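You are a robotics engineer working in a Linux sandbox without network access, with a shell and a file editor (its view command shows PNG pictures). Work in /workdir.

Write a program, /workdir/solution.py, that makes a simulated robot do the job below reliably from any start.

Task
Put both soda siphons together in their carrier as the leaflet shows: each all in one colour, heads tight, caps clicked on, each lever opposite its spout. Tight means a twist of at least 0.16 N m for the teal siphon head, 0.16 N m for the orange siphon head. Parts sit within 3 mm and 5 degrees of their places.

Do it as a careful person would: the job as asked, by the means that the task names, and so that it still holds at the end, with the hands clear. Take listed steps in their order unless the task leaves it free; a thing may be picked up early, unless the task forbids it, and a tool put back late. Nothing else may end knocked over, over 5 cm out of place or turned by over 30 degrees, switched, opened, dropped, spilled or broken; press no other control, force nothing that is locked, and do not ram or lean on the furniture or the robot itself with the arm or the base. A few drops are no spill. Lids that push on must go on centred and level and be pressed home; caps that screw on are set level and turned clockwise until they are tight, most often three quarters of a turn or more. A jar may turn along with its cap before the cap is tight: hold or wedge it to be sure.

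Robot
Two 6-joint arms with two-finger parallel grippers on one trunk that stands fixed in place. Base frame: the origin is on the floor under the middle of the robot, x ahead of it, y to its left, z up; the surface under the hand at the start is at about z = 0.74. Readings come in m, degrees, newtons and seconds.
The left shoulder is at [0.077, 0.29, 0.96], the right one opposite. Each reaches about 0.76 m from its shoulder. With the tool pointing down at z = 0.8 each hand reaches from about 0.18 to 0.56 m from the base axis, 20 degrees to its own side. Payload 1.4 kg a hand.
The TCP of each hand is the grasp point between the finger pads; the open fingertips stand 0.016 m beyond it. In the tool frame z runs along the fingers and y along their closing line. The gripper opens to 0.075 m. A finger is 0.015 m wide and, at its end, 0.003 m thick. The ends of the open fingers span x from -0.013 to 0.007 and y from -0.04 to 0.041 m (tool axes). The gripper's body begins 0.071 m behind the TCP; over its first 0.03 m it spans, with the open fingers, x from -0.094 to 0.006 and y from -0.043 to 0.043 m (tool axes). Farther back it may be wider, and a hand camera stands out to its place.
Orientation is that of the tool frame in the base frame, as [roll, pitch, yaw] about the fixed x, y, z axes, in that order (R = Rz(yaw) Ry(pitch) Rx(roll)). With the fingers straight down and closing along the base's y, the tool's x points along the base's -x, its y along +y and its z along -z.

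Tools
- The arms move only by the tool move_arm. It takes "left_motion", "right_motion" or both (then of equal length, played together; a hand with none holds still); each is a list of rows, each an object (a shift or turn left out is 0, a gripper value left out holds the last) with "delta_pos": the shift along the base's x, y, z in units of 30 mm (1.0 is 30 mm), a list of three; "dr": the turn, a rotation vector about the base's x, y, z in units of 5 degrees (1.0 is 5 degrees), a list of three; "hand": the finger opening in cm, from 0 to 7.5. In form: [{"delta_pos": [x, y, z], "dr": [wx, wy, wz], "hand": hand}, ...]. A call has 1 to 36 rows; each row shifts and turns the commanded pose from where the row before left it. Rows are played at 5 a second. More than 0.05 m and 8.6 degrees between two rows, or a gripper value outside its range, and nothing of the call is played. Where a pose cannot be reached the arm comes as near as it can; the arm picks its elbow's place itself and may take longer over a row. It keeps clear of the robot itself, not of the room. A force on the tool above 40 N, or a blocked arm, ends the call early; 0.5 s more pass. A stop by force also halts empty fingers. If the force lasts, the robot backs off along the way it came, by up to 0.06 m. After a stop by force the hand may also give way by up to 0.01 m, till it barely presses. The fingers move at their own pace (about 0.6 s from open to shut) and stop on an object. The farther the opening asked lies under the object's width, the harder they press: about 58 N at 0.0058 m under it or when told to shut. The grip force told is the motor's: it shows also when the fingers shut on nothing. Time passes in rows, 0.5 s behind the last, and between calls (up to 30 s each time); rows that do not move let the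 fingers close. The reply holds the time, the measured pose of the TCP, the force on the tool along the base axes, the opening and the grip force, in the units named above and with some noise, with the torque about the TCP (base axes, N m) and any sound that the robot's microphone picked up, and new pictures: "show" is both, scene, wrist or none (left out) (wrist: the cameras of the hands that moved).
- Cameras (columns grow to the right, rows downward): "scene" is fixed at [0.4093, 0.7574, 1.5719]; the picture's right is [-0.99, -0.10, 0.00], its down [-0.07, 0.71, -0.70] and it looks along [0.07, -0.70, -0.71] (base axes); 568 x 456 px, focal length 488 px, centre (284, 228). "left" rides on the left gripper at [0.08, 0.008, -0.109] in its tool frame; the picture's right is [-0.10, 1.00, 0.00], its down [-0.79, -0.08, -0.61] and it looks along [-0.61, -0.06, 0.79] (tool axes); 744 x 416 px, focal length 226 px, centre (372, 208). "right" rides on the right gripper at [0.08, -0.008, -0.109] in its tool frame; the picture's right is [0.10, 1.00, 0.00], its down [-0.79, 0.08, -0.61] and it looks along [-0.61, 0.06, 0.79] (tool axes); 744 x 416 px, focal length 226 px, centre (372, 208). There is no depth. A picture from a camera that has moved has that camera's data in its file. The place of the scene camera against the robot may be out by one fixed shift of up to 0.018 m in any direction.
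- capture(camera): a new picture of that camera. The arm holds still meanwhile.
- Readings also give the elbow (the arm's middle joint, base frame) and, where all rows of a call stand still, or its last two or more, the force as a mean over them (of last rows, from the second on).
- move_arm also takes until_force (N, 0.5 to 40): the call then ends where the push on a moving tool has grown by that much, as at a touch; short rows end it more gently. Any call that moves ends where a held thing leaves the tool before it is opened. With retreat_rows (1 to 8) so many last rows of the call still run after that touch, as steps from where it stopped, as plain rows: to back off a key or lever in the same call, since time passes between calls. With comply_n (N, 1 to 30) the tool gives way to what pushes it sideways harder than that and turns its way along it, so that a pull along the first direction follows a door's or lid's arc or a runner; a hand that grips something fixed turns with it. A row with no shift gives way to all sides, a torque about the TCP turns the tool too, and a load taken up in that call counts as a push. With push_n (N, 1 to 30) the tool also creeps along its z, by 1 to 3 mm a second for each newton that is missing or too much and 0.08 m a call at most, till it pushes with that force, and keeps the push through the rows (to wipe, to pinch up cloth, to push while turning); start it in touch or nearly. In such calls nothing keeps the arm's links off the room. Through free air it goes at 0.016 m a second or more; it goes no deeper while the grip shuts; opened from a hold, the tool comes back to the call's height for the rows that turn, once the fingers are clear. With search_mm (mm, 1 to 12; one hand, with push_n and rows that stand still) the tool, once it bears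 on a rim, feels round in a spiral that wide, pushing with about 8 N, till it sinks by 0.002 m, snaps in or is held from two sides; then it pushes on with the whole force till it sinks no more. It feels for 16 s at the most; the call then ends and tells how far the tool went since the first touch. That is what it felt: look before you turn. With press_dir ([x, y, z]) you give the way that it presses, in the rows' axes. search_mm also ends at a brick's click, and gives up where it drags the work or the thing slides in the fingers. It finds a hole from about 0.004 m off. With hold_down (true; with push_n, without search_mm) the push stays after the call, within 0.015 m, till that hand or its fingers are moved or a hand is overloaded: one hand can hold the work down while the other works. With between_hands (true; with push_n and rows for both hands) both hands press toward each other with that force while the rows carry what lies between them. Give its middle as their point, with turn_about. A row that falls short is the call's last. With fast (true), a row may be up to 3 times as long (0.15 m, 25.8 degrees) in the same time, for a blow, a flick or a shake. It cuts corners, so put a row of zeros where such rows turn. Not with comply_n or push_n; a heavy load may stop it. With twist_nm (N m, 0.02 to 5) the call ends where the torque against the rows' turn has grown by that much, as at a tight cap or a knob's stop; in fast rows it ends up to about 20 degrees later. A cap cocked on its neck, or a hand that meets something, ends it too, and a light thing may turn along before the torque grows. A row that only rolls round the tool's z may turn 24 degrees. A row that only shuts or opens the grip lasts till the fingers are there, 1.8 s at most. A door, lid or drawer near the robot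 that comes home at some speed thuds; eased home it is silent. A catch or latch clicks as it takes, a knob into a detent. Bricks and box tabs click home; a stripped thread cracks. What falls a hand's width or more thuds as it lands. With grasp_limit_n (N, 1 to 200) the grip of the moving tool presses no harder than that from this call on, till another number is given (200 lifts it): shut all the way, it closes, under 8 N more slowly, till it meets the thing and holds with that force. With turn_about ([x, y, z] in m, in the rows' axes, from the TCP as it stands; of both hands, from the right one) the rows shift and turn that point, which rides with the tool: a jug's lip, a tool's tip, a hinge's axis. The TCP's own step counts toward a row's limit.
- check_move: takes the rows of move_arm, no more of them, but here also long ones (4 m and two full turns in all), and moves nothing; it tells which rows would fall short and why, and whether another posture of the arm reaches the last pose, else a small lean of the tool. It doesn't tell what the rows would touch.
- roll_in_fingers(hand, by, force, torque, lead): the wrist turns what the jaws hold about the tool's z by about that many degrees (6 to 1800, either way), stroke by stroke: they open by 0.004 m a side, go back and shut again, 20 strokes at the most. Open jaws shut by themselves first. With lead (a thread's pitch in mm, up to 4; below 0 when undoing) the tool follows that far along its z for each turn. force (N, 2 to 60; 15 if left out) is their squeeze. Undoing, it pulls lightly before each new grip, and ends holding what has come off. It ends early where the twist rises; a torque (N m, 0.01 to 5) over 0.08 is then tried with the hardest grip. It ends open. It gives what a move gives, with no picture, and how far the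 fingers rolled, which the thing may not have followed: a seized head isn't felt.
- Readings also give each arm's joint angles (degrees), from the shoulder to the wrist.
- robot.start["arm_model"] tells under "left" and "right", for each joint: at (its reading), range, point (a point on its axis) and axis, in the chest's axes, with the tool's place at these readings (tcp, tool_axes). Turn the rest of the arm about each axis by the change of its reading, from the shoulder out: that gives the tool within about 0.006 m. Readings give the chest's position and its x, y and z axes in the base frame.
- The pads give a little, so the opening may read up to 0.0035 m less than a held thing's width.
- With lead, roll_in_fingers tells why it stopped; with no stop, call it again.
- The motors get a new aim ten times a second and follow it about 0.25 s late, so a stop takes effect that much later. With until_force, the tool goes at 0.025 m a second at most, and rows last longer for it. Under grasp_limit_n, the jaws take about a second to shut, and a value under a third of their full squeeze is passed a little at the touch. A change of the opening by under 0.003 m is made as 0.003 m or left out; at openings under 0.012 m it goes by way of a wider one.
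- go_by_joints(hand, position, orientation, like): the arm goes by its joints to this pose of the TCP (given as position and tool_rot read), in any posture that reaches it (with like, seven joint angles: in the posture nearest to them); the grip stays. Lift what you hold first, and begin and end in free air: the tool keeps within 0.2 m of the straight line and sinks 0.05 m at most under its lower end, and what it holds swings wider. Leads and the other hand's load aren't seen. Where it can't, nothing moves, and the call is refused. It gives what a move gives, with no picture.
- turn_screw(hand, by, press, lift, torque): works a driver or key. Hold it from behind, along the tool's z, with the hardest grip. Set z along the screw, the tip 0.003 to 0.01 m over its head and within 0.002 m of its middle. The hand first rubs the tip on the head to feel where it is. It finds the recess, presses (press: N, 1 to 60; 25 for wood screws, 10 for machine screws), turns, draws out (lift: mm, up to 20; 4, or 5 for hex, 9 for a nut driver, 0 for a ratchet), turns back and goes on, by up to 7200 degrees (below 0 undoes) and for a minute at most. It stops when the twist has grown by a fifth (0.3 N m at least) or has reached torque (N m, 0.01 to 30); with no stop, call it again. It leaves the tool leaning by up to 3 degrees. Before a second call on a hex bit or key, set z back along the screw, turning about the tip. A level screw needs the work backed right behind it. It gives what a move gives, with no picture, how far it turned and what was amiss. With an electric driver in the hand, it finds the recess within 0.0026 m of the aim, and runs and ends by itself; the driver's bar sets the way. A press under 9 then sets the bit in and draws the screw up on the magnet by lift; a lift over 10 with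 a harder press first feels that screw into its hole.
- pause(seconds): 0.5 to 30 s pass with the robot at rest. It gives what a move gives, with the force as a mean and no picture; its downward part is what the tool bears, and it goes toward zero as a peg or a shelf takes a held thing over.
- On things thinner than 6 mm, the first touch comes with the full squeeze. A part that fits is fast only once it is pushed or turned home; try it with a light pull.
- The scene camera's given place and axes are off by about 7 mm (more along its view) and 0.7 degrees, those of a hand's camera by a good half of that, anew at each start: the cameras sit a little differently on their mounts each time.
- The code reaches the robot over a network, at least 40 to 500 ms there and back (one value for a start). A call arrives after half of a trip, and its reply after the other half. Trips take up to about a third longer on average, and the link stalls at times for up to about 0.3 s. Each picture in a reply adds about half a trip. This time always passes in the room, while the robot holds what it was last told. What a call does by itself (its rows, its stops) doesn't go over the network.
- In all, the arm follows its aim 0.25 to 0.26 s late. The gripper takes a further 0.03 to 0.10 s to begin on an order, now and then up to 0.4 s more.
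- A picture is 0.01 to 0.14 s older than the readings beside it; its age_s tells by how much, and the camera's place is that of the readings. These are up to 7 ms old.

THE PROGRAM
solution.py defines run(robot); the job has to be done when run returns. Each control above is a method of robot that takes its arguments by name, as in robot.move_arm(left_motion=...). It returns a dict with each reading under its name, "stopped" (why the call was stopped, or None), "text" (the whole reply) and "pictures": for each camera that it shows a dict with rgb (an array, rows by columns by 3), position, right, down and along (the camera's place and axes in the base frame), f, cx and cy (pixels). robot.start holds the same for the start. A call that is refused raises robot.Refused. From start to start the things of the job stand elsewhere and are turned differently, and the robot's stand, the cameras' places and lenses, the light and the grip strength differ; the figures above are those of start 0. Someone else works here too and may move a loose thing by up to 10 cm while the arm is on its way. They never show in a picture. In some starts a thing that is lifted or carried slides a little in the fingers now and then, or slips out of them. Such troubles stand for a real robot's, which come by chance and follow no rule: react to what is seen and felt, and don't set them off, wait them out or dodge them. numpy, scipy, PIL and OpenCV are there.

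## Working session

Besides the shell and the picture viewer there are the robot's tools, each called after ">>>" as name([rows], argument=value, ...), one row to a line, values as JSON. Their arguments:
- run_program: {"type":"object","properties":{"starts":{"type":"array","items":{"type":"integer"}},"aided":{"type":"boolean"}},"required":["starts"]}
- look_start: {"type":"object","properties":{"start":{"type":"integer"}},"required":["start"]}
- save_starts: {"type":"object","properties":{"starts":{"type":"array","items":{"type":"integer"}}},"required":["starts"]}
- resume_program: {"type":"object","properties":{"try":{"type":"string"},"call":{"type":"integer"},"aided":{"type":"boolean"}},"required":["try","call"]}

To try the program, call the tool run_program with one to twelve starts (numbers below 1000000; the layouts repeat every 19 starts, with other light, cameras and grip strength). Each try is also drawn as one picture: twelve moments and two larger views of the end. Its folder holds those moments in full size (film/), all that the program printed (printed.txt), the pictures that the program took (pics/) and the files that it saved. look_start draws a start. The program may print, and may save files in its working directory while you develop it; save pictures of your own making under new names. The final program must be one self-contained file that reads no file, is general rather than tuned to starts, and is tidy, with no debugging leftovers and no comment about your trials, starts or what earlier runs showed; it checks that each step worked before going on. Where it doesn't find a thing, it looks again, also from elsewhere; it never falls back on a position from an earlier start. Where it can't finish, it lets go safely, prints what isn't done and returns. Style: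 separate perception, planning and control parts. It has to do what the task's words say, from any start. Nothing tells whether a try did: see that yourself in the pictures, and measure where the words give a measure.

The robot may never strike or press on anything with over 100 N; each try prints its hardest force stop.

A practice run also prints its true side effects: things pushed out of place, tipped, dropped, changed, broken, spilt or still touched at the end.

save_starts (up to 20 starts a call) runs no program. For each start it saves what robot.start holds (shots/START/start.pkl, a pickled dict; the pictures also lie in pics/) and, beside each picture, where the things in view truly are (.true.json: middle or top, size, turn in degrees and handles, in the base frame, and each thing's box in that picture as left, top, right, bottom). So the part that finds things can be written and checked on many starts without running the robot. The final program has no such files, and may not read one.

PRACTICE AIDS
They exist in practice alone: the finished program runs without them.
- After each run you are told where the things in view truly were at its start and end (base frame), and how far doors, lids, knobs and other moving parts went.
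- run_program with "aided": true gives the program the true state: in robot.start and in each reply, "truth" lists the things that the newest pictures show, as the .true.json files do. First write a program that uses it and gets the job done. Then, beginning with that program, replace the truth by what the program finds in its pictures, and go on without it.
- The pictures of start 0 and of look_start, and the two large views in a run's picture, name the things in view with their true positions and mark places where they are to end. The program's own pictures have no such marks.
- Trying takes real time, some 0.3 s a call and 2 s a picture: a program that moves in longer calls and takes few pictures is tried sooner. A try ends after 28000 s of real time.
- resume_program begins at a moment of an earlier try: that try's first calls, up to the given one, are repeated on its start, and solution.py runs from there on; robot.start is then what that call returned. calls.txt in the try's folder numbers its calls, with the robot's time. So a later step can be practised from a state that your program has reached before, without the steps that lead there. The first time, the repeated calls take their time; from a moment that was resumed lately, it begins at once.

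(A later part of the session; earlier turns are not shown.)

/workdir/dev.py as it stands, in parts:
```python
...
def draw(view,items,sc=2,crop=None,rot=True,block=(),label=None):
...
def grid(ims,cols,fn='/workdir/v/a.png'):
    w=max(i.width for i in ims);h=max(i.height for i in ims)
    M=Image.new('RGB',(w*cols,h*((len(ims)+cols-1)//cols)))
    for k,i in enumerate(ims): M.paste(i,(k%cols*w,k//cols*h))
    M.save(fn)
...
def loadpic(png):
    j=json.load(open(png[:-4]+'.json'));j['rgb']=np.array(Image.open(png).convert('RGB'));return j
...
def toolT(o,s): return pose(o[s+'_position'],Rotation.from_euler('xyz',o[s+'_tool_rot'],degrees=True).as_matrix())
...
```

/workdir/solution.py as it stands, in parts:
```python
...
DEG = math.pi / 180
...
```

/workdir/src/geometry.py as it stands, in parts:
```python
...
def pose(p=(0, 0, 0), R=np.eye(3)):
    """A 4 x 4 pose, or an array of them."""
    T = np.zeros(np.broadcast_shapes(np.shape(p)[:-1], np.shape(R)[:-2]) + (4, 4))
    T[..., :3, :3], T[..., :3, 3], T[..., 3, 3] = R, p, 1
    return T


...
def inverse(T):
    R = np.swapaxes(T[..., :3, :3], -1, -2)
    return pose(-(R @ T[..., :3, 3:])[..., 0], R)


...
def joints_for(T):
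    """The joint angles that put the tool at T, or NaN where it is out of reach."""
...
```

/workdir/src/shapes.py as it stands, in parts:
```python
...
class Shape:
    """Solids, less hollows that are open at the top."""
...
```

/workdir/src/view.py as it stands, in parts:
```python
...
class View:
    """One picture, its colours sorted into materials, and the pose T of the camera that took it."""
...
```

View /workdir/v/a.png

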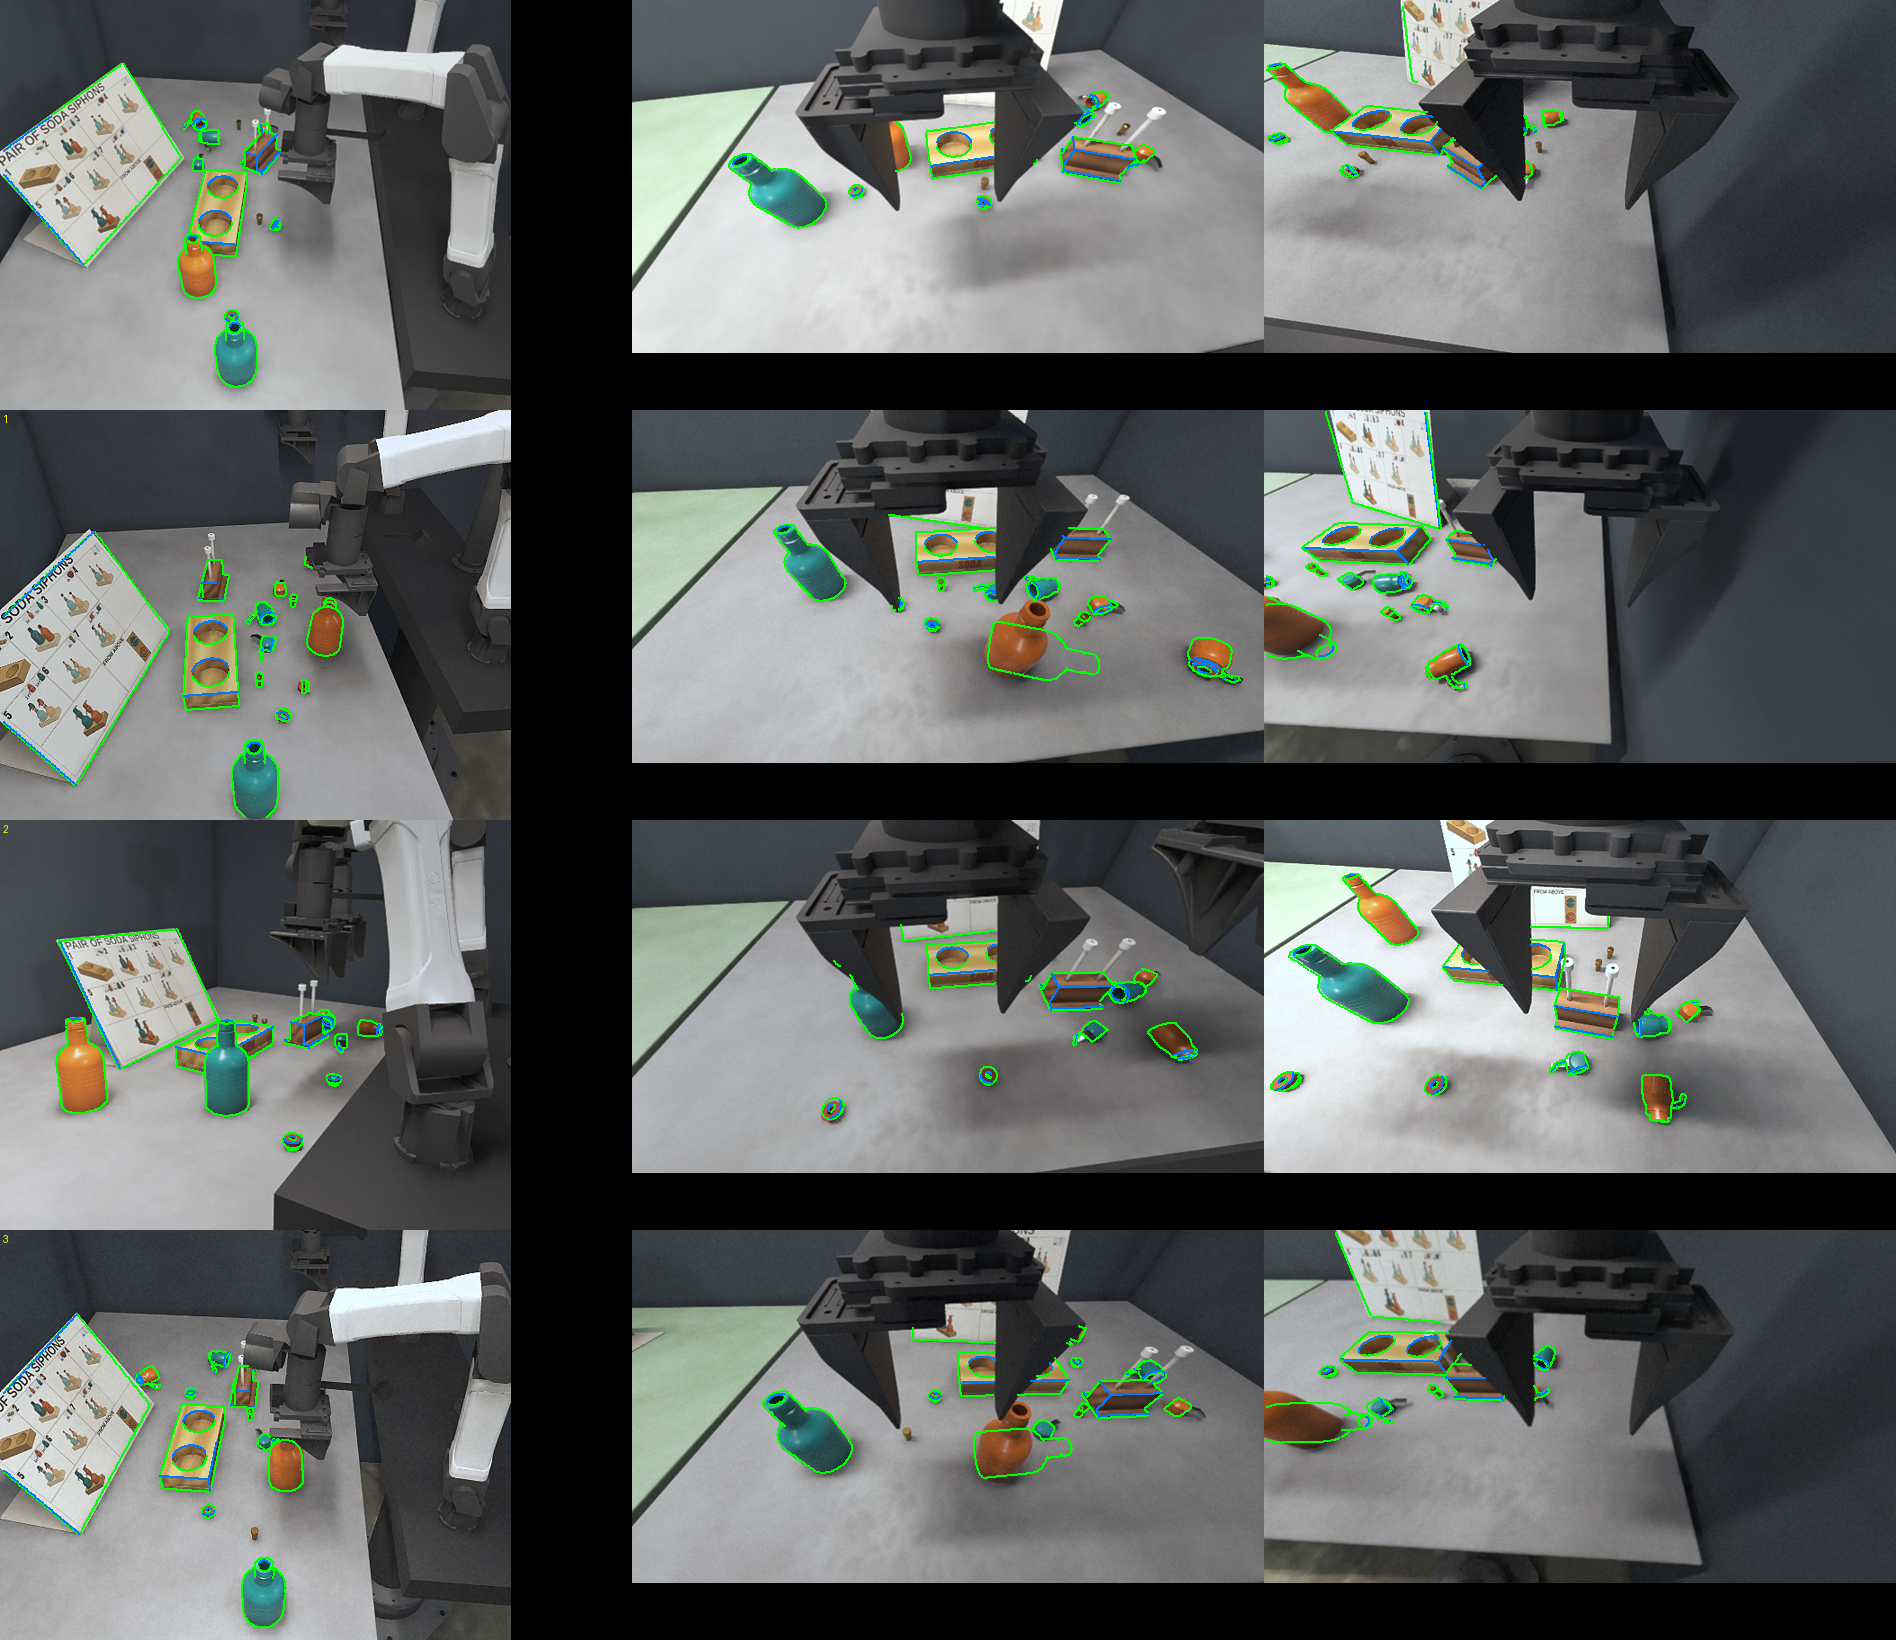

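```bash
cd /workdir && cat old/src/x5.py | sed -n 8,30p; python3 - <<'E'
exec(open('/workdir/dev.py').read())
L=pickle.load(open('runs/006_start19/log.pkl','rb'))
def J(s,o): return joints_for(inverse(pose(FEET[s]))@toolT(o,s))
prev=None
for tag,o in L:
    s=tag[1];q=J(s,o)
    if prev is not None and tag[0]!='goq':
        qs=np.array(tag[2]);k=abs(qs-qs[-1]).sum(1).argmax()
        if s=='left':print(tag[0],len(qs),(qs[k]-prev)/DEG,(q-prev)/DEG)
    prev=q
E
python3 - <<'E'
exec(open('/workdir/dev.py').read())
P=Shape([box('black',(-100,150),(-400,400),(850,893))])
ims=[]
for k in(0,2,5,6):
    v=View(loadpic(f'shots/{k}/pics/000_scene.png'));v.rgb=v.rgb*1.6;ims.append(draw(v,[(P,np.eye(4))],0.9,None,False))
grid(ims,4)
E
```

```text
def run(robot):
    h = H(robot)
    rng = np.random.default_rng(1)
    goq(h, 'right', np.array([-50, -10, 105, 70, 0, 0]) * DEG)
    q = ik('left', np.array([0.55, 0.08, 1.0]), tool_rot(-25, 60))
    goq(h, 'left', q, extra=2)
    db = np.array([0.4, 1.3, 1.1, 1.0, 0.7, 0.6]) * DEG
    sg = np.array([1, 1, -1, 1, 1, 1])
    for k in range(12):
        t = q + k * 0.1 * DEG
        path(h, 'left', [t - sg * db * 1.5, t - sg * db * 2.5, t - sg * db * 2.5, t - sg * db * 0.7, t + sg * db, t + sg * db, t + sg * db, t], 'runup')
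    qm = path(h, 'left', [q, q], 'x')
    for A in (1.0, 1.3, 1.6, 1.9, 2.2, 2.5, 2.8):
        for s in (1, 1, 1, -1, -1, -1):
            qm = path(h, 'left', [qm, qm + s * A * db * sg, qm], ('pulse', A * s))
    for tag, o in LOG: o.pop('text', None)
    pickle.dump(LOG, open('log.pkl', 'wb'))
runup 8 [-1.48 -1.77  3.4  -3.93 -2.34 -1.96] [-0.48  1.74  0.17 -1.2  -0.6  -0.46]
runup 8 [-0.9  -3.4   3.33 -2.63 -1.65 -1.4 ] [ 0.12 -0.18  0.77 -0.2  -0.15  0.14]
runup 8 [-0.92 -3.12  2.65 -2.33 -1.39 -1.43] [-0.07  0.2  -0.1   0.19  0.28  0.34]
runup 8 [-0.75 -3.22  2.85 -2.42 -1.57 -1.67] [ 0.11 -0.09  0.53 -0.24  0.19 -0.01]
runup 8 [-0.76 -3.03  2.42 -2.08 -1.67 -1.57] [0.32 0.   0.15 0.15 0.04 0.15]
runup 8 [-0.98 -2.94  2.37 -2.13 -1.61 -1.62] [0.07 0.07 0.22 0.11 0.01 0.07]
runup 8 [-0.94 -2.9   2.25 -2.14 -1.52 -1.59] [ 0.14  0.31 -0.2  -0.1  -0.03 -0.02]
runup 8 [-0.98 -3.11  2.55 -1.94 -1.39 -1.47] [-0.05  0.14 -0.42  0.67  0.31  0.13]
runup 8 [-0.83 -3.15  3.07 -2.51 -1.6  -1.5 ] [ 0.12  0.17  0.71 -0.38  0.3  -0.06]
runup 8 [-0.85 -3.22  2.46 -2.04 -1.8  -1.34] [ 0.13 -0.18  0.2   0.28 -0.12  0.31]
runup 8 [-0.87 -2.93  2.36 -2.22 -1.58 -1.55] [ 0.16  0.4  -0.23  0.22 -0.    0.14]
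runup 8 [-0.93 -3.24  2.69 -2.34 -1.48 -1.59] [ 0.22  0.22  0.03 -0.04 -0.09 -0.12]
x 2 [-1.25 -1.3  -1.19 -0.9  -0.74 -1.07] [-0.9  -0.08 -0.29  0.08 -0.3  -0.66]
('pulse', 1.0) 3 [ 0.39  1.28 -1.15  1.07  0.68  0.61] [ 0.03  0.02  0.1  -0.03  0.16  0.04]
('pulse', 1.0) 3 [ 0.46  1.35 -1.15  1.1   0.62  0.58] [ 0.04  0.06 -0.13  0.27 -0.04 -0.03]
('pulse', 1.0) 3 [ 0.41  1.29 -1.02  0.93  0.66  0.6 ] [-0.06  0.    0.02 -0.02  0.05  0.03]
('pulse', -1.0) 3 [-0.43 -1.31  1.16 -1.05 -0.79 -0.63] [ 0.   -0.06  0.17 -0.01 -0.08 -0.06]
('pulse', -1.0) 3 [-0.43 -1.25  1.08 -1.04 -0.71 -0.57] [-0.04 -0.03  0.1  -0.08  0.03  0.02]
('pulse', -1.0) 3 [-0.39 -1.22  0.98 -0.96 -0.74 -0.6 ] [ 0.08  0.02 -0.02  0.01 -0.07 -0.04]
('pulse', 1.3) 3 [ 0.55  1.75 -1.53  1.34  0.93  0.83] [-0.02  0.07 -0.14  0.17  0.1   0.07]
('pulse', 1.3) 3 [ 0.48  1.78 -1.38  1.16  0.83  0.76] [-0.01  0.01 -0.01  0.    0.01  0.01]
('pulse', 1.3) 3 [ 0.49  1.77 -1.37  1.16  0.92  0.75] [ 0.03 -0.01  0.01 -0.   -0.04  0.04]
('pulse', -1.3) 3 [-0.58 -1.6   1.48 -1.44 -0.86 -0.75] [-0.03  0.11  0.22 -0.03 -0.05 -0.04]
('pulse', -1.3) 3 [-0.54 -1.71  1.55 -1.4  -0.91 -0.81] [ 0.03 -0.01  0.3  -0.18 -0.11 -0.07]
('pulse', -1.3) 3 [-0.47 -1.8   1.46 -1.32 -0.9  -0.74] [ 0.01 -0.03  0.61 -0.27  0.01 -0.06]
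('pulse', 1.6) 3 [ 0.58  2.01 -1.74  1.55  1.12  0.96] [-0.03  0.01 -0.01  0.    0.09  0.13]
('pulse', 1.6) 3 [ 0.61  2.1  -1.73  1.55  1.13  0.93] [-0.08  0.3  -0.34  0.24  0.05  0.1 ]
('pulse', 1.6) 3 [ 0.59  2.1  -1.69  1.51  1.18  0.93] [ 0.04  0.02 -0.   -0.02  0.12  0.15]
('pulse', -1.6) 3 [-0.63 -2.08  1.83 -1.67 -1.07 -0.93] [ 0.03  0.02  0.47 -0.29 -0.   -0.07]
('pulse', -1.6) 3 [-0.66 -2.1   1.86 -1.68 -1.07 -0.96] [-0.1  -0.09  0.43 -0.24  0.03 -0.12]
('pulse', -1.6) 3 [-0.66 -2.01  1.73 -1.64 -1.1  -0.95] [ 0.06  0.03  0.4  -0.24 -0.03 -0.09]
('pulse', 1.9) 3 [ 0.78  2.51 -2.02  1.79  1.28  1.14] [-0.1   0.45 -0.31  0.06  0.25  0.18]
('pulse', 1.9) 3 [ 0.78  2.46 -2.11  1.93  1.33  1.17] [-0.03  0.03 -0.02  0.09  0.29  0.13]
('pulse', 1.9) 3 [ 0.81  2.54 -2.2   2.04  1.34  1.14] [ 0.01  0.14 -0.22  0.38  0.15  0.11]
('pulse', -1.9) 3 [-0.82 -2.45  2.1  -1.94 -1.27 -1.05] [-0.17 -0.02  0.7  -0.38  0.12 -0.13]
('pulse', -1.9) 3 [-0.74 -2.43  2.1  -1.86 -1.39 -1.23] [ 0.05 -0.07  0.87 -0.3  -0.34 -0.32]
('pulse', -1.9) 3 [-0.79 -2.45  2.03 -1.86 -1.24 -1.1 ] [ 0.05  0.02  0.62 -0.25 -0.08 -0.21]
('pulse', 2.2) 3 [ 0.89  2.85 -2.4   2.19  1.61  1.27] [ 0.03  0.69 -0.67  0.38  0.37  0.28]
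('pulse', 2.2) 3 [ 0.86  2.86 -2.53  2.31  1.53  1.29] [ 0.06  0.48 -0.44  0.37  0.17  0.21]
('pulse', 2.2) 3 [ 0.9   2.89 -2.39  2.24  1.56  1.28] [ 0.05  0.32 -0.41  0.69  0.36  0.28]
('pulse', -2.2) 3 [-0.9  -2.86  2.36 -2.15 -1.47 -1.34] [-0.09 -0.48  1.45 -0.57 -0.03 -0.25]
('pulse', -2.2) 3 [-0.82 -2.78  2.31 -2.08 -1.65 -1.38] [ 0.1  -0.09  0.9  -0.41 -0.51 -0.25]
('pulse', -2.2) 3 [-0.92 -2.88  2.41 -2.17 -1.43 -1.23] [-0.01 -0.28  1.17 -0.59 -0.18 -0.31]
('pulse', 2.5) 3 [ 0.97  3.3  -2.83  2.53  1.74  1.5 ] [ 0.07  0.94 -1.01  0.57  0.24  0.27]
('pulse', 2.5) 3 [ 1.    3.17 -2.62  2.35  1.7   1.43] [ 0.11  0.79 -0.49  0.2   0.12  0.19]
('pulse', 2.5) 3 [ 0.99  3.27 -2.72  2.55  1.78  1.54] [ 0.    0.97 -0.86  0.69  0.37  0.33]
('pulse', -2.5) 3 [-1.01 -3.3   2.84 -2.65 -1.79 -1.49] [-0.19 -0.62  1.39 -0.78 -0.36 -0.4 ]
('pulse', -2.5) 3 [-1.02 -3.18  2.65 -2.47 -1.64 -1.49] [-0.16 -0.1   0.58 -0.29 -0.06 -0.23]
('pulse', -2.5) 3 [-1.06 -3.28  2.77 -2.48 -1.78 -1.56] [-0.18 -0.29  1.18 -0.7  -0.19 -0.35]
('pulse', 2.8) 3 [ 1.13  3.7  -3.15  2.92  2.02  1.67] [ 0.05  1.17 -0.97  0.71  0.49  0.43]
('pulse', 2.8) 3 [ 1.08  3.63 -3.08  2.91  1.93  1.64] [-0.01  1.03 -0.83  0.51  0.62  0.49]
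('pulse', 2.8) 3 [ 1.1   3.6  -3.05  2.8   1.91  1.65] [ 0.04  1.17 -1.18  0.71  0.45  0.25]
('pulse', -2.8) 3 [-1.09 -3.65  3.09 -2.81 -1.96 -1.66] [-0.07 -0.55  1.07 -0.84 -0.33 -0.51]
('pulse', -2.8) 3 [-1.12 -3.7   3.12 -2.77 -1.93 -1.65] [-0.09 -0.71  1.42 -0.52 -0.32 -0.49]
('pulse', -2.8) 3 [-1.13 -3.7   3.1  -2.75 -1.92 -1.66] [-0.07 -0.83  1.14 -0.52 -0.33 -0.5 ]
```

View /workdir/v/a.png

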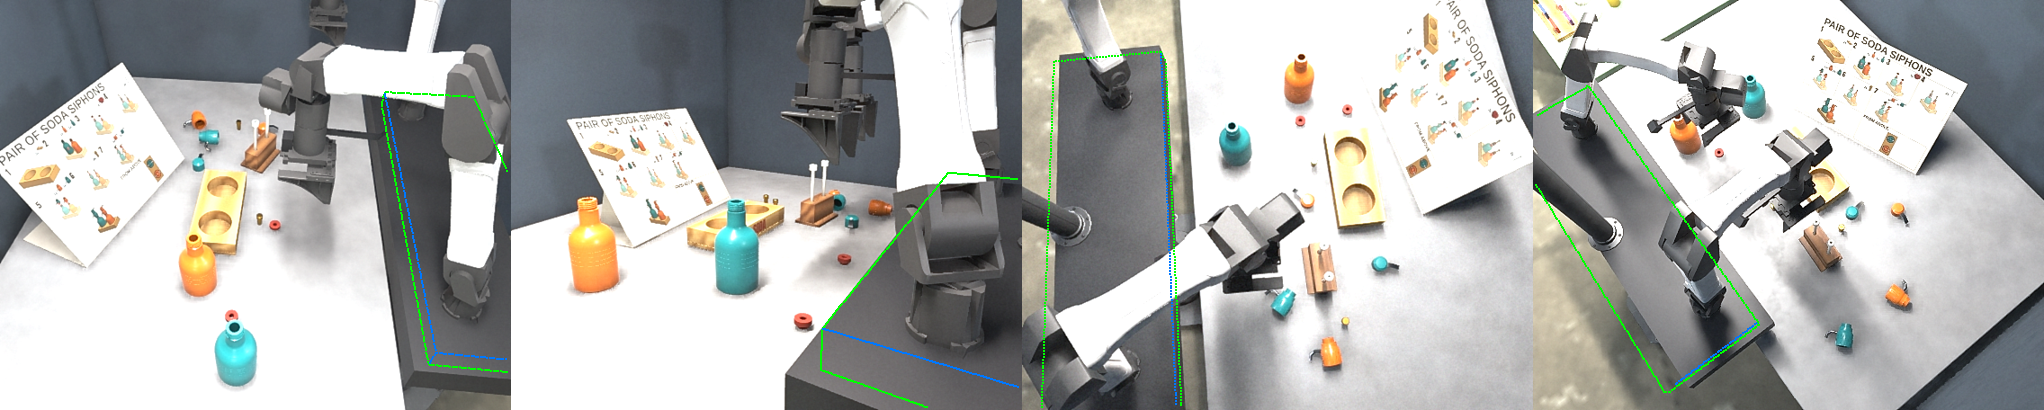

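```bash
cd /workdir && ls && wc -l src/*.py && cat src/geometry.py src/shapes.py
```

```text
build.py
dev.py
fitshape.py
mont.py
old
pics
runs
shots
solution.py
src
start0
t1.py
t2.py
t3.py
t4.py
t5.py
t6.py
v
views0.pkl
  125 src/find.py
  176 src/geometry.py
   63 src/parts.py
  139 src/shapes.py
  171 src/view.py
  331 src/world.py
 1005 total
"""Puts two soda siphons together in their carrier, step by step as the leaflet shows.

Models      rigid poses, the arms' kinematics, and the shapes of the parts and the hands
Perception  one joint estimate of the things' poses and the arms' errors, fitted to every picture
Planning    grasps, places to take hold anew, viewpoints and free paths
Control     moves that allow for soft, sticking joints
The job     the leaflet's steps, each checked before the next

Lengths are in metres (outlines of shapes in millimetres) and angles in radians.
"""
import itertools
import math

import cv2
import numpy as np
from scipy import ndimage
from scipy.linalg import block_diag
from scipy.spatial import ConvexHull
from scipy.spatial.transform import Rotation

MM, DEG = 0.001, math.pi / 180
UP = np.array([0.0, 0.0, 1.0])
TABLE = 0.74
norm = np.linalg.norm


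# ======================================================================================
# Models: poses
# ======================================================================================

def unit(v):
    return np.asarray(v, float) / (norm(v, axis=-1, keepdims=True) + 1e-12)


def wrap(angle):
    return (angle + math.pi) % (2 * math.pi) - math.pi


def pose(p=(0, 0, 0), R=np.eye(3)):
    """A 4 x 4 pose, or an array of them."""
    T = np.zeros(np.broadcast_shapes(np.shape(p)[:-1], np.shape(R)[:-2]) + (4, 4))
    T[..., :3, :3], T[..., :3, 3], T[..., 3, 3] = R, p, 1
    return T


def shift(x=0.0, y=0.0, z=0.0):
    return pose(np.stack(np.broadcast_arrays(x, y, z), -1))


def turn(axis, angle):
    """The pose that turns about the 'x', 'y' or 'z' axis."""
    i, j = {'x': (1, 2), 'y': (2, 0), 'z': (0, 1)}[axis]
    T = np.tile(np.eye(4), np.shape(angle) + (1, 1))
    T[..., i, i] = T[..., j, j] = np.cos(angle)
    T[..., j, i], T[..., i, j] = np.sin(angle), -np.sin(angle)
    return T


def inverse(T):
    R = np.swapaxes(T[..., :3, :3], -1, -2)
    return pose(-(R @ T[..., :3, 3:])[..., 0], R)


def carry(T, points):
    """One point or a list of points, moved by one pose or by each of an array of poses."""
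    points = np.asarray(points, float)
    return points @ np.swapaxes(T[..., :3, :3], -1, -2) + (T[..., None, :3, 3] if points.ndim > 1 else T[..., :3, 3])


def displacement(twist):
    return pose(twist[:3], Rotation.from_rotvec(twist[3:]).as_matrix())


def rotation_vector(T):
    return Rotation.from_matrix(T[..., :3, :3]).as_rotvec()


def adjoint(T):
    """Takes a twist (shift, turn) from the frame T to the frame that T is given in."""
    A = np.zeros((6, 6))
    A[:3, :3] = A[3:, 3:] = T[:3, :3]
    A[:3, 3:] = np.cross(T[:3, 3], T[:3, :3].T).T
    return A


def about(point, T):
    """The motion T, made about a point instead of the origin."""
    return pose(point) @ T @ pose(-np.asarray(point))


def along(a, b):
    """A pose at a whose z axis points to b."""
    z = unit(np.subtract(b, a))
    x = unit(np.cross([0, 1, 0] if abs(z[1]) < 0.9 else [1, 0, 0], z))
    return pose(a, np.column_stack([x, np.cross(z, x), z]))


def between(A, B, fractions):
    """Poses on the straight way from A to B."""
    t = np.asarray(fractions, float)[:, None]
    R = Rotation.from_rotvec(t * rotation_vector(B @ inverse(A))).as_matrix() @ A[:3, :3]
    return pose(A[:3, 3] * (1 - t) + B[:3, 3] * t, R)


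def heading(v):
    return math.atan2(v[1], v[0])


def angle_between(a, b):
    return math.acos(np.clip(unit(a) @ unit(b), -1, 1))


# ======================================================================================
# Models: kinematics of one arm, in the frame of its foot
# ======================================================================================

FEET = {'left': (0.06, 0.3, 0.96), 'right': (0.06, -0.3, 0.96)}
SHOULDER, UPPER_ARM, FOREARM, WRIST = 0.02, 0.264, (0.245, 0.06), 0.074
WRIST_TO_TOOL = turn('y', math.pi) @ shift(0.044, 0, 0.1663)
JOINT_LOW = np.array([-140, -88, 14, -88, -88, -118]) * DEG
JOINT_HIGH = np.array([140, 118, 175, 88, 88, 118]) * DEG


def tool_pose(point, bearing, tilt, roll=0.0):
    """The fingers lean by `tilt` from straight down toward `bearing` and are rolled about themselves."""
    return pose(point) @ turn('z', bearing) @ turn('y', math.pi - np.asarray(tilt)) @ turn('z', roll)


def joint_frames(q):
    """The frames of the six joints and, last, of the tool."""
    q = np.moveaxis(q, -1, 0)
    steps = [turn('z', q[0]), shift(x=SHOULDER) @ turn('y', q[1]), shift(z=UPPER_ARM) @ turn('y', q[2] - math.pi / 2),
             shift(FOREARM[0], 0, FOREARM[1]) @ turn('y', q[3] - math.pi / 2), shift(z=-WRIST) @ turn('x', q[4]),
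             turn('z', q[5]), WRIST_TO_TOOL]
    return np.stack(list(itertools.accumulate(steps, np.matmul)), -3)


def forward(q):
    return joint_frames(q)[..., 6, :, :]


def joint_axes(frames):
    return frames[range(6), :3, [2, 1, 1, 1, 0, 2]]


def joints_for(T):
    """The joint angles that put the tool at T, or NaN where it is out of reach."""
    W = T @ inverse(WRIST_TO_TOOL)
    x, y, z = np.moveaxis(W[..., :3, 3], -1, 0)
    yaw = np.arctan2(y, x)
    c, s = np.cos(yaw)[..., None], np.sin(yaw)[..., None]
    ahead, aside = c * W[..., 0, :3] + s * W[..., 1, :3], c * W[..., 1, :3] - s * W[..., 0, :3]
    pitch = np.arctan2(ahead[..., 2], W[..., 2, 2])
    r, h = np.hypot(x, y) - SHOULDER + WRIST * np.sin(pitch), z + WRIST * np.cos(pitch)
    fore = math.hypot(*FOREARM)
    cosine = (r * r + h * h - UPPER_ARM ** 2 - fore ** 2) / (2 * UPPER_ARM * fore)
    bend = np.arccos(np.where(abs(cosine) <= 1, cosine, np.nan))
    shoulder = np.arctan2(r, h) - np.arctan2(fore * np.sin(bend), UPPER_ARM + fore * cosine)
    elbow = bend + math.pi / 2 - math.atan2(*FOREARM)
    return np.stack([yaw, shoulder, elbow, wrap(pitch + math.pi - shoulder - elbow),
                     -np.arcsin(aside[..., 2].clip(-1, 1)), np.arctan2(aside[..., 0], aside[..., 1])], -1)


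def slack(q):
    """How far the joints are from their nearest limit; negative beyond it or out of reach."""
    return np.nan_to_num(np.minimum(q - JOINT_LOW, JOINT_HIGH - q).min(-1), nan=-1.0)


def weight_torques(q):
    """About what the arm's own weight puts on each joint, in N m."""
    frames = joint_frames(q)
    at = frames[:, :3, 3]
    middles = np.array([at[0], (at[1] + at[2]) / 2, (at[2] + at[3]) / 2, (at[3] + at[4]) / 2, at[4],
                        carry(frames[6], (-0.039, 0, -0.086))])
    weights = np.outer([0, 1.3, 1.0, 0.45, 0.35, 0.6], -9.81 * UP)
    return np.array([axis @ np.cross(middles[j:] - at[j], weights[j:]).sum(0) for j, axis in enumerate(joint_axes(frames))])
# ======================================================================================
# Models: shapes
# ======================================================================================
# A solid has edges (both ends, and the normals of the two faces that meet there), points
# on its skin, convex pieces that make up its silhouette, and a signed distance.

class Lathe:
    """A solid of revolution; the profile runs anticlockwise through (radius, height) in mm."""
    CELL = 0.4 * MM

    def __init__(self, colour, profile, place=np.eye(4), sides=48):
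        self.colour, self.back = colour, inverse(place)
        starts = np.array(profile, float) * MM
        ends = np.roll(starts, -1, 0)
        normals = unit((ends - starts)[:, ::-1] * [1, -1])
        step = 2 * math.pi / sides
        round_ = np.arange(sides) * step

        def spin(v, angles):
            return np.column_stack([v[0] * np.cos(angles), v[0] * np.sin(angles), np.full(len(angles), v[1])])

        edges, skin, self.pieces = [], [], []
        for a, b, normal, before in zip(starts, ends, normals, np.roll(normals, 1, 0)):
            if max(a[0], b[0]) == 0:
                continue
            cuts = np.linspace(a, b, 2 + int(norm(b - a) / 0.012))
            edges += [[spin(s, round_), spin(e, round_), spin(normal, round_ - step / 2), spin(normal, round_ + step / 2)]
                      for s, e in zip(cuts, cuts[1:])]
            if a[0] > 0:
                edges.append([spin(a, round_), spin(a, round_ + step), spin(before, round_ + step / 2), spin(normal, round_ + step / 2)])
            skin += [spin(s, np.linspace(0, 2 * math.pi, max(2, int(s[0] * 1300)))[1:])
                     for s in np.linspace(a, b, 2 + int(norm(b - a) / 0.006))[:-1]]
            if b[1] > a[1]:
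                self.pieces.append(carry(place, np.vstack([spin(a, round_[::2]), spin(b, round_[::2])])))
        edges = np.concatenate(edges, 1)
        self.edges = np.concatenate([carry(place, edges[:2]), edges[2:] @ place[:3, :3].T])
        self.skin = carry(place, np.vstack(skin))
        self.low = starts[:, 1].min() - 0.03
        self.table = self.tabulate(starts, ends)

    def tabulate(self, starts, ends):
        r, z = np.meshgrid(np.arange(1e-7, starts[:, 0].max() + 0.03, self.CELL),
                           np.arange(self.low + 1e-7, starts[:, 1].max() + 0.03, self.CELL), indexing='ij')
        grid = np.stack([r, z], -1)
        gap, inside = np.full(r.shape, 9.0), np.zeros(r.shape, bool)
        for a, b in zip(starts, ends):
            if max(a[0], b[0]) > 0:
                t = np.clip((grid - a) @ (b - a) / ((b - a) @ (b - a)), 0, 1)
                gap = np.minimum(gap, norm(grid - a - t[..., None] * (b - a), axis=-1))
                if a[1] != b[1]:
                    inside ^= ((a[1] > z) != (b[1] > z)) & (r < a[0] + (z - a[1]) * (b[0] - a[0]) / (b[1] - a[1]))
        return np.where(inside, -gap, gap)

    def distance(self, points):
        X = carry(self.back, points)
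        i, j = np.hypot(X[..., 0], X[..., 1]) / self.CELL, (X[..., 2] - self.low) / self.CELL
        row, column = np.minimum(i, self.table.shape[0] - 1), np.clip(j, 0, self.table.shape[1] - 1)
        return self.table[(row + 0.5).astype(int), (column + 0.5).astype(int)] + 0.8 * self.CELL * np.hypot(i - row, j - column)


class Hull:
    """A convex solid, given by its corners in mm."""

    def __init__(self, colour, corners, place=np.eye(4)):
        corners = carry(place, np.array(corners, float) * MM)
        hull = ConvexHull(corners)
        self.colour, self.pieces = colour, [corners]
        self.planes = np.unique(hull.equations.round(6), axis=0)
        edges, skin = [], []
        for i, (face, neighbours) in enumerate(zip(hull.simplices, hull.neighbors)):
            n = 1 + int(norm(corners[face] - corners[np.roll(face, 1)], axis=1).max() / 0.005)
            skin += [corners[face].T @ [u, v, n - u - v] / n for u in range(n + 1) for v in range(n + 1 - u)]
            for k, j in enumerate(neighbours):
                n1, n2 = hull.equations[[i, j], :3]
                if j > i and n1 @ n2 < 0.99999:
                    a, b = corners[np.delete(face, k)]
                    cuts = np.linspace(a, b, 2 + int(norm(b - a) / 0.012))
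                    edges += [[s, e, n1, n2] for s, e in zip(cuts, cuts[1:])]
        self.edges = np.array(edges).transpose(1, 0, 2)
        self.skin = np.vstack([corners, thin_out(np.array(skin), 0.004)])

    def distance(self, points):
        return (points @ self.planes[:, :3].T + self.planes[:, 3]).max(-1)


def thin_out(points, cell):
    return points[np.unique((points / cell).round(), axis=0, return_index=True)[1]]


def box(colour, xs, ys, zs, place=np.eye(4)):
    return Hull(colour, list(itertools.product(xs, ys, zs)), place)


def rod(colour, a, b, radius):
    length = norm(np.subtract(b, a))
    return Lathe(colour, [(0, 0), (radius, 0), (radius, length), (0, length)], along(np.multiply(a, MM), np.multiply(b, MM)), 16)


class Shape:
    """Solids, less hollows that are open at the top."""

    def __init__(self, solids, hollows=()):
        self.solids, self.hollows = solids, hollows
        edges = []
        for solid in solids:
            middles = solid.edges[:2].mean(0)
            buried = [other.distance(middles) < 0.2 * MM for other in solids if other is not solid]
            edges.append(solid.edges[:, ~np.any(buried, 0)] if buried else solid.edges)
        for hollow in hollows:
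            rim = hollow.edges[:, (hollow.edges[2, :, 2] > 0.99) ^ (hollow.edges[3, :, 2] > 0.99)]
            rim[2:, :, :2] *= -1
            edges.append(rim)
        self.edges = np.concatenate(edges, 1)
        self.colours = np.array([solid.colour for solid, own in zip([*solids, *hollows], edges) for _ in own[0]])
        skin = np.vstack([solid.skin for solid in solids])
        self.skin = skin[self.distance(skin) > -MM]
        self.middle = (self.skin.min(0) + self.skin.max(0)) / 2
        self.radius = norm(self.skin - self.middle, axis=1).max() + MM

    def distance(self, points):
        gap = np.min([solid.distance(points) for solid in self.solids], 0)
        for hollow in self.hollows:
            gap = np.maximum(gap, -hollow.distance(np.minimum(points, [9, 9, hollow.skin[:, 2].max() - 0.01])))
        return gap

    def hides(self, points, eye, margin=0.0):
        """Which of the points the shape hides from the eye, all in its own frame."""
        length, rays = norm(eye - points, axis=1), unit(eye - points)
        nearest = ((self.middle - points) * rays).sum(1)
        chord = np.sqrt(np.maximum((self.radius + margin) ** 2 - norm(self.middle - points, axis=1) ** 2 + nearest ** 2, 0))
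        t, end = np.maximum(nearest - chord, 0), np.minimum(nearest + chord, length)
        hidden = np.zeros(len(points), bool)
        todo = np.nonzero(t < end)[0]
        while len(todo):
            gap = self.distance(points[todo] + rays[todo] * t[todo, None]) - np.minimum(margin, 0.2 * t[todo])
            hidden[todo[gap < 0]] = True
            t[todo] += np.maximum(gap, 2 * MM)
            todo = todo[(gap >= 0) & (t[todo] < end[todo])]
        return hidden
```

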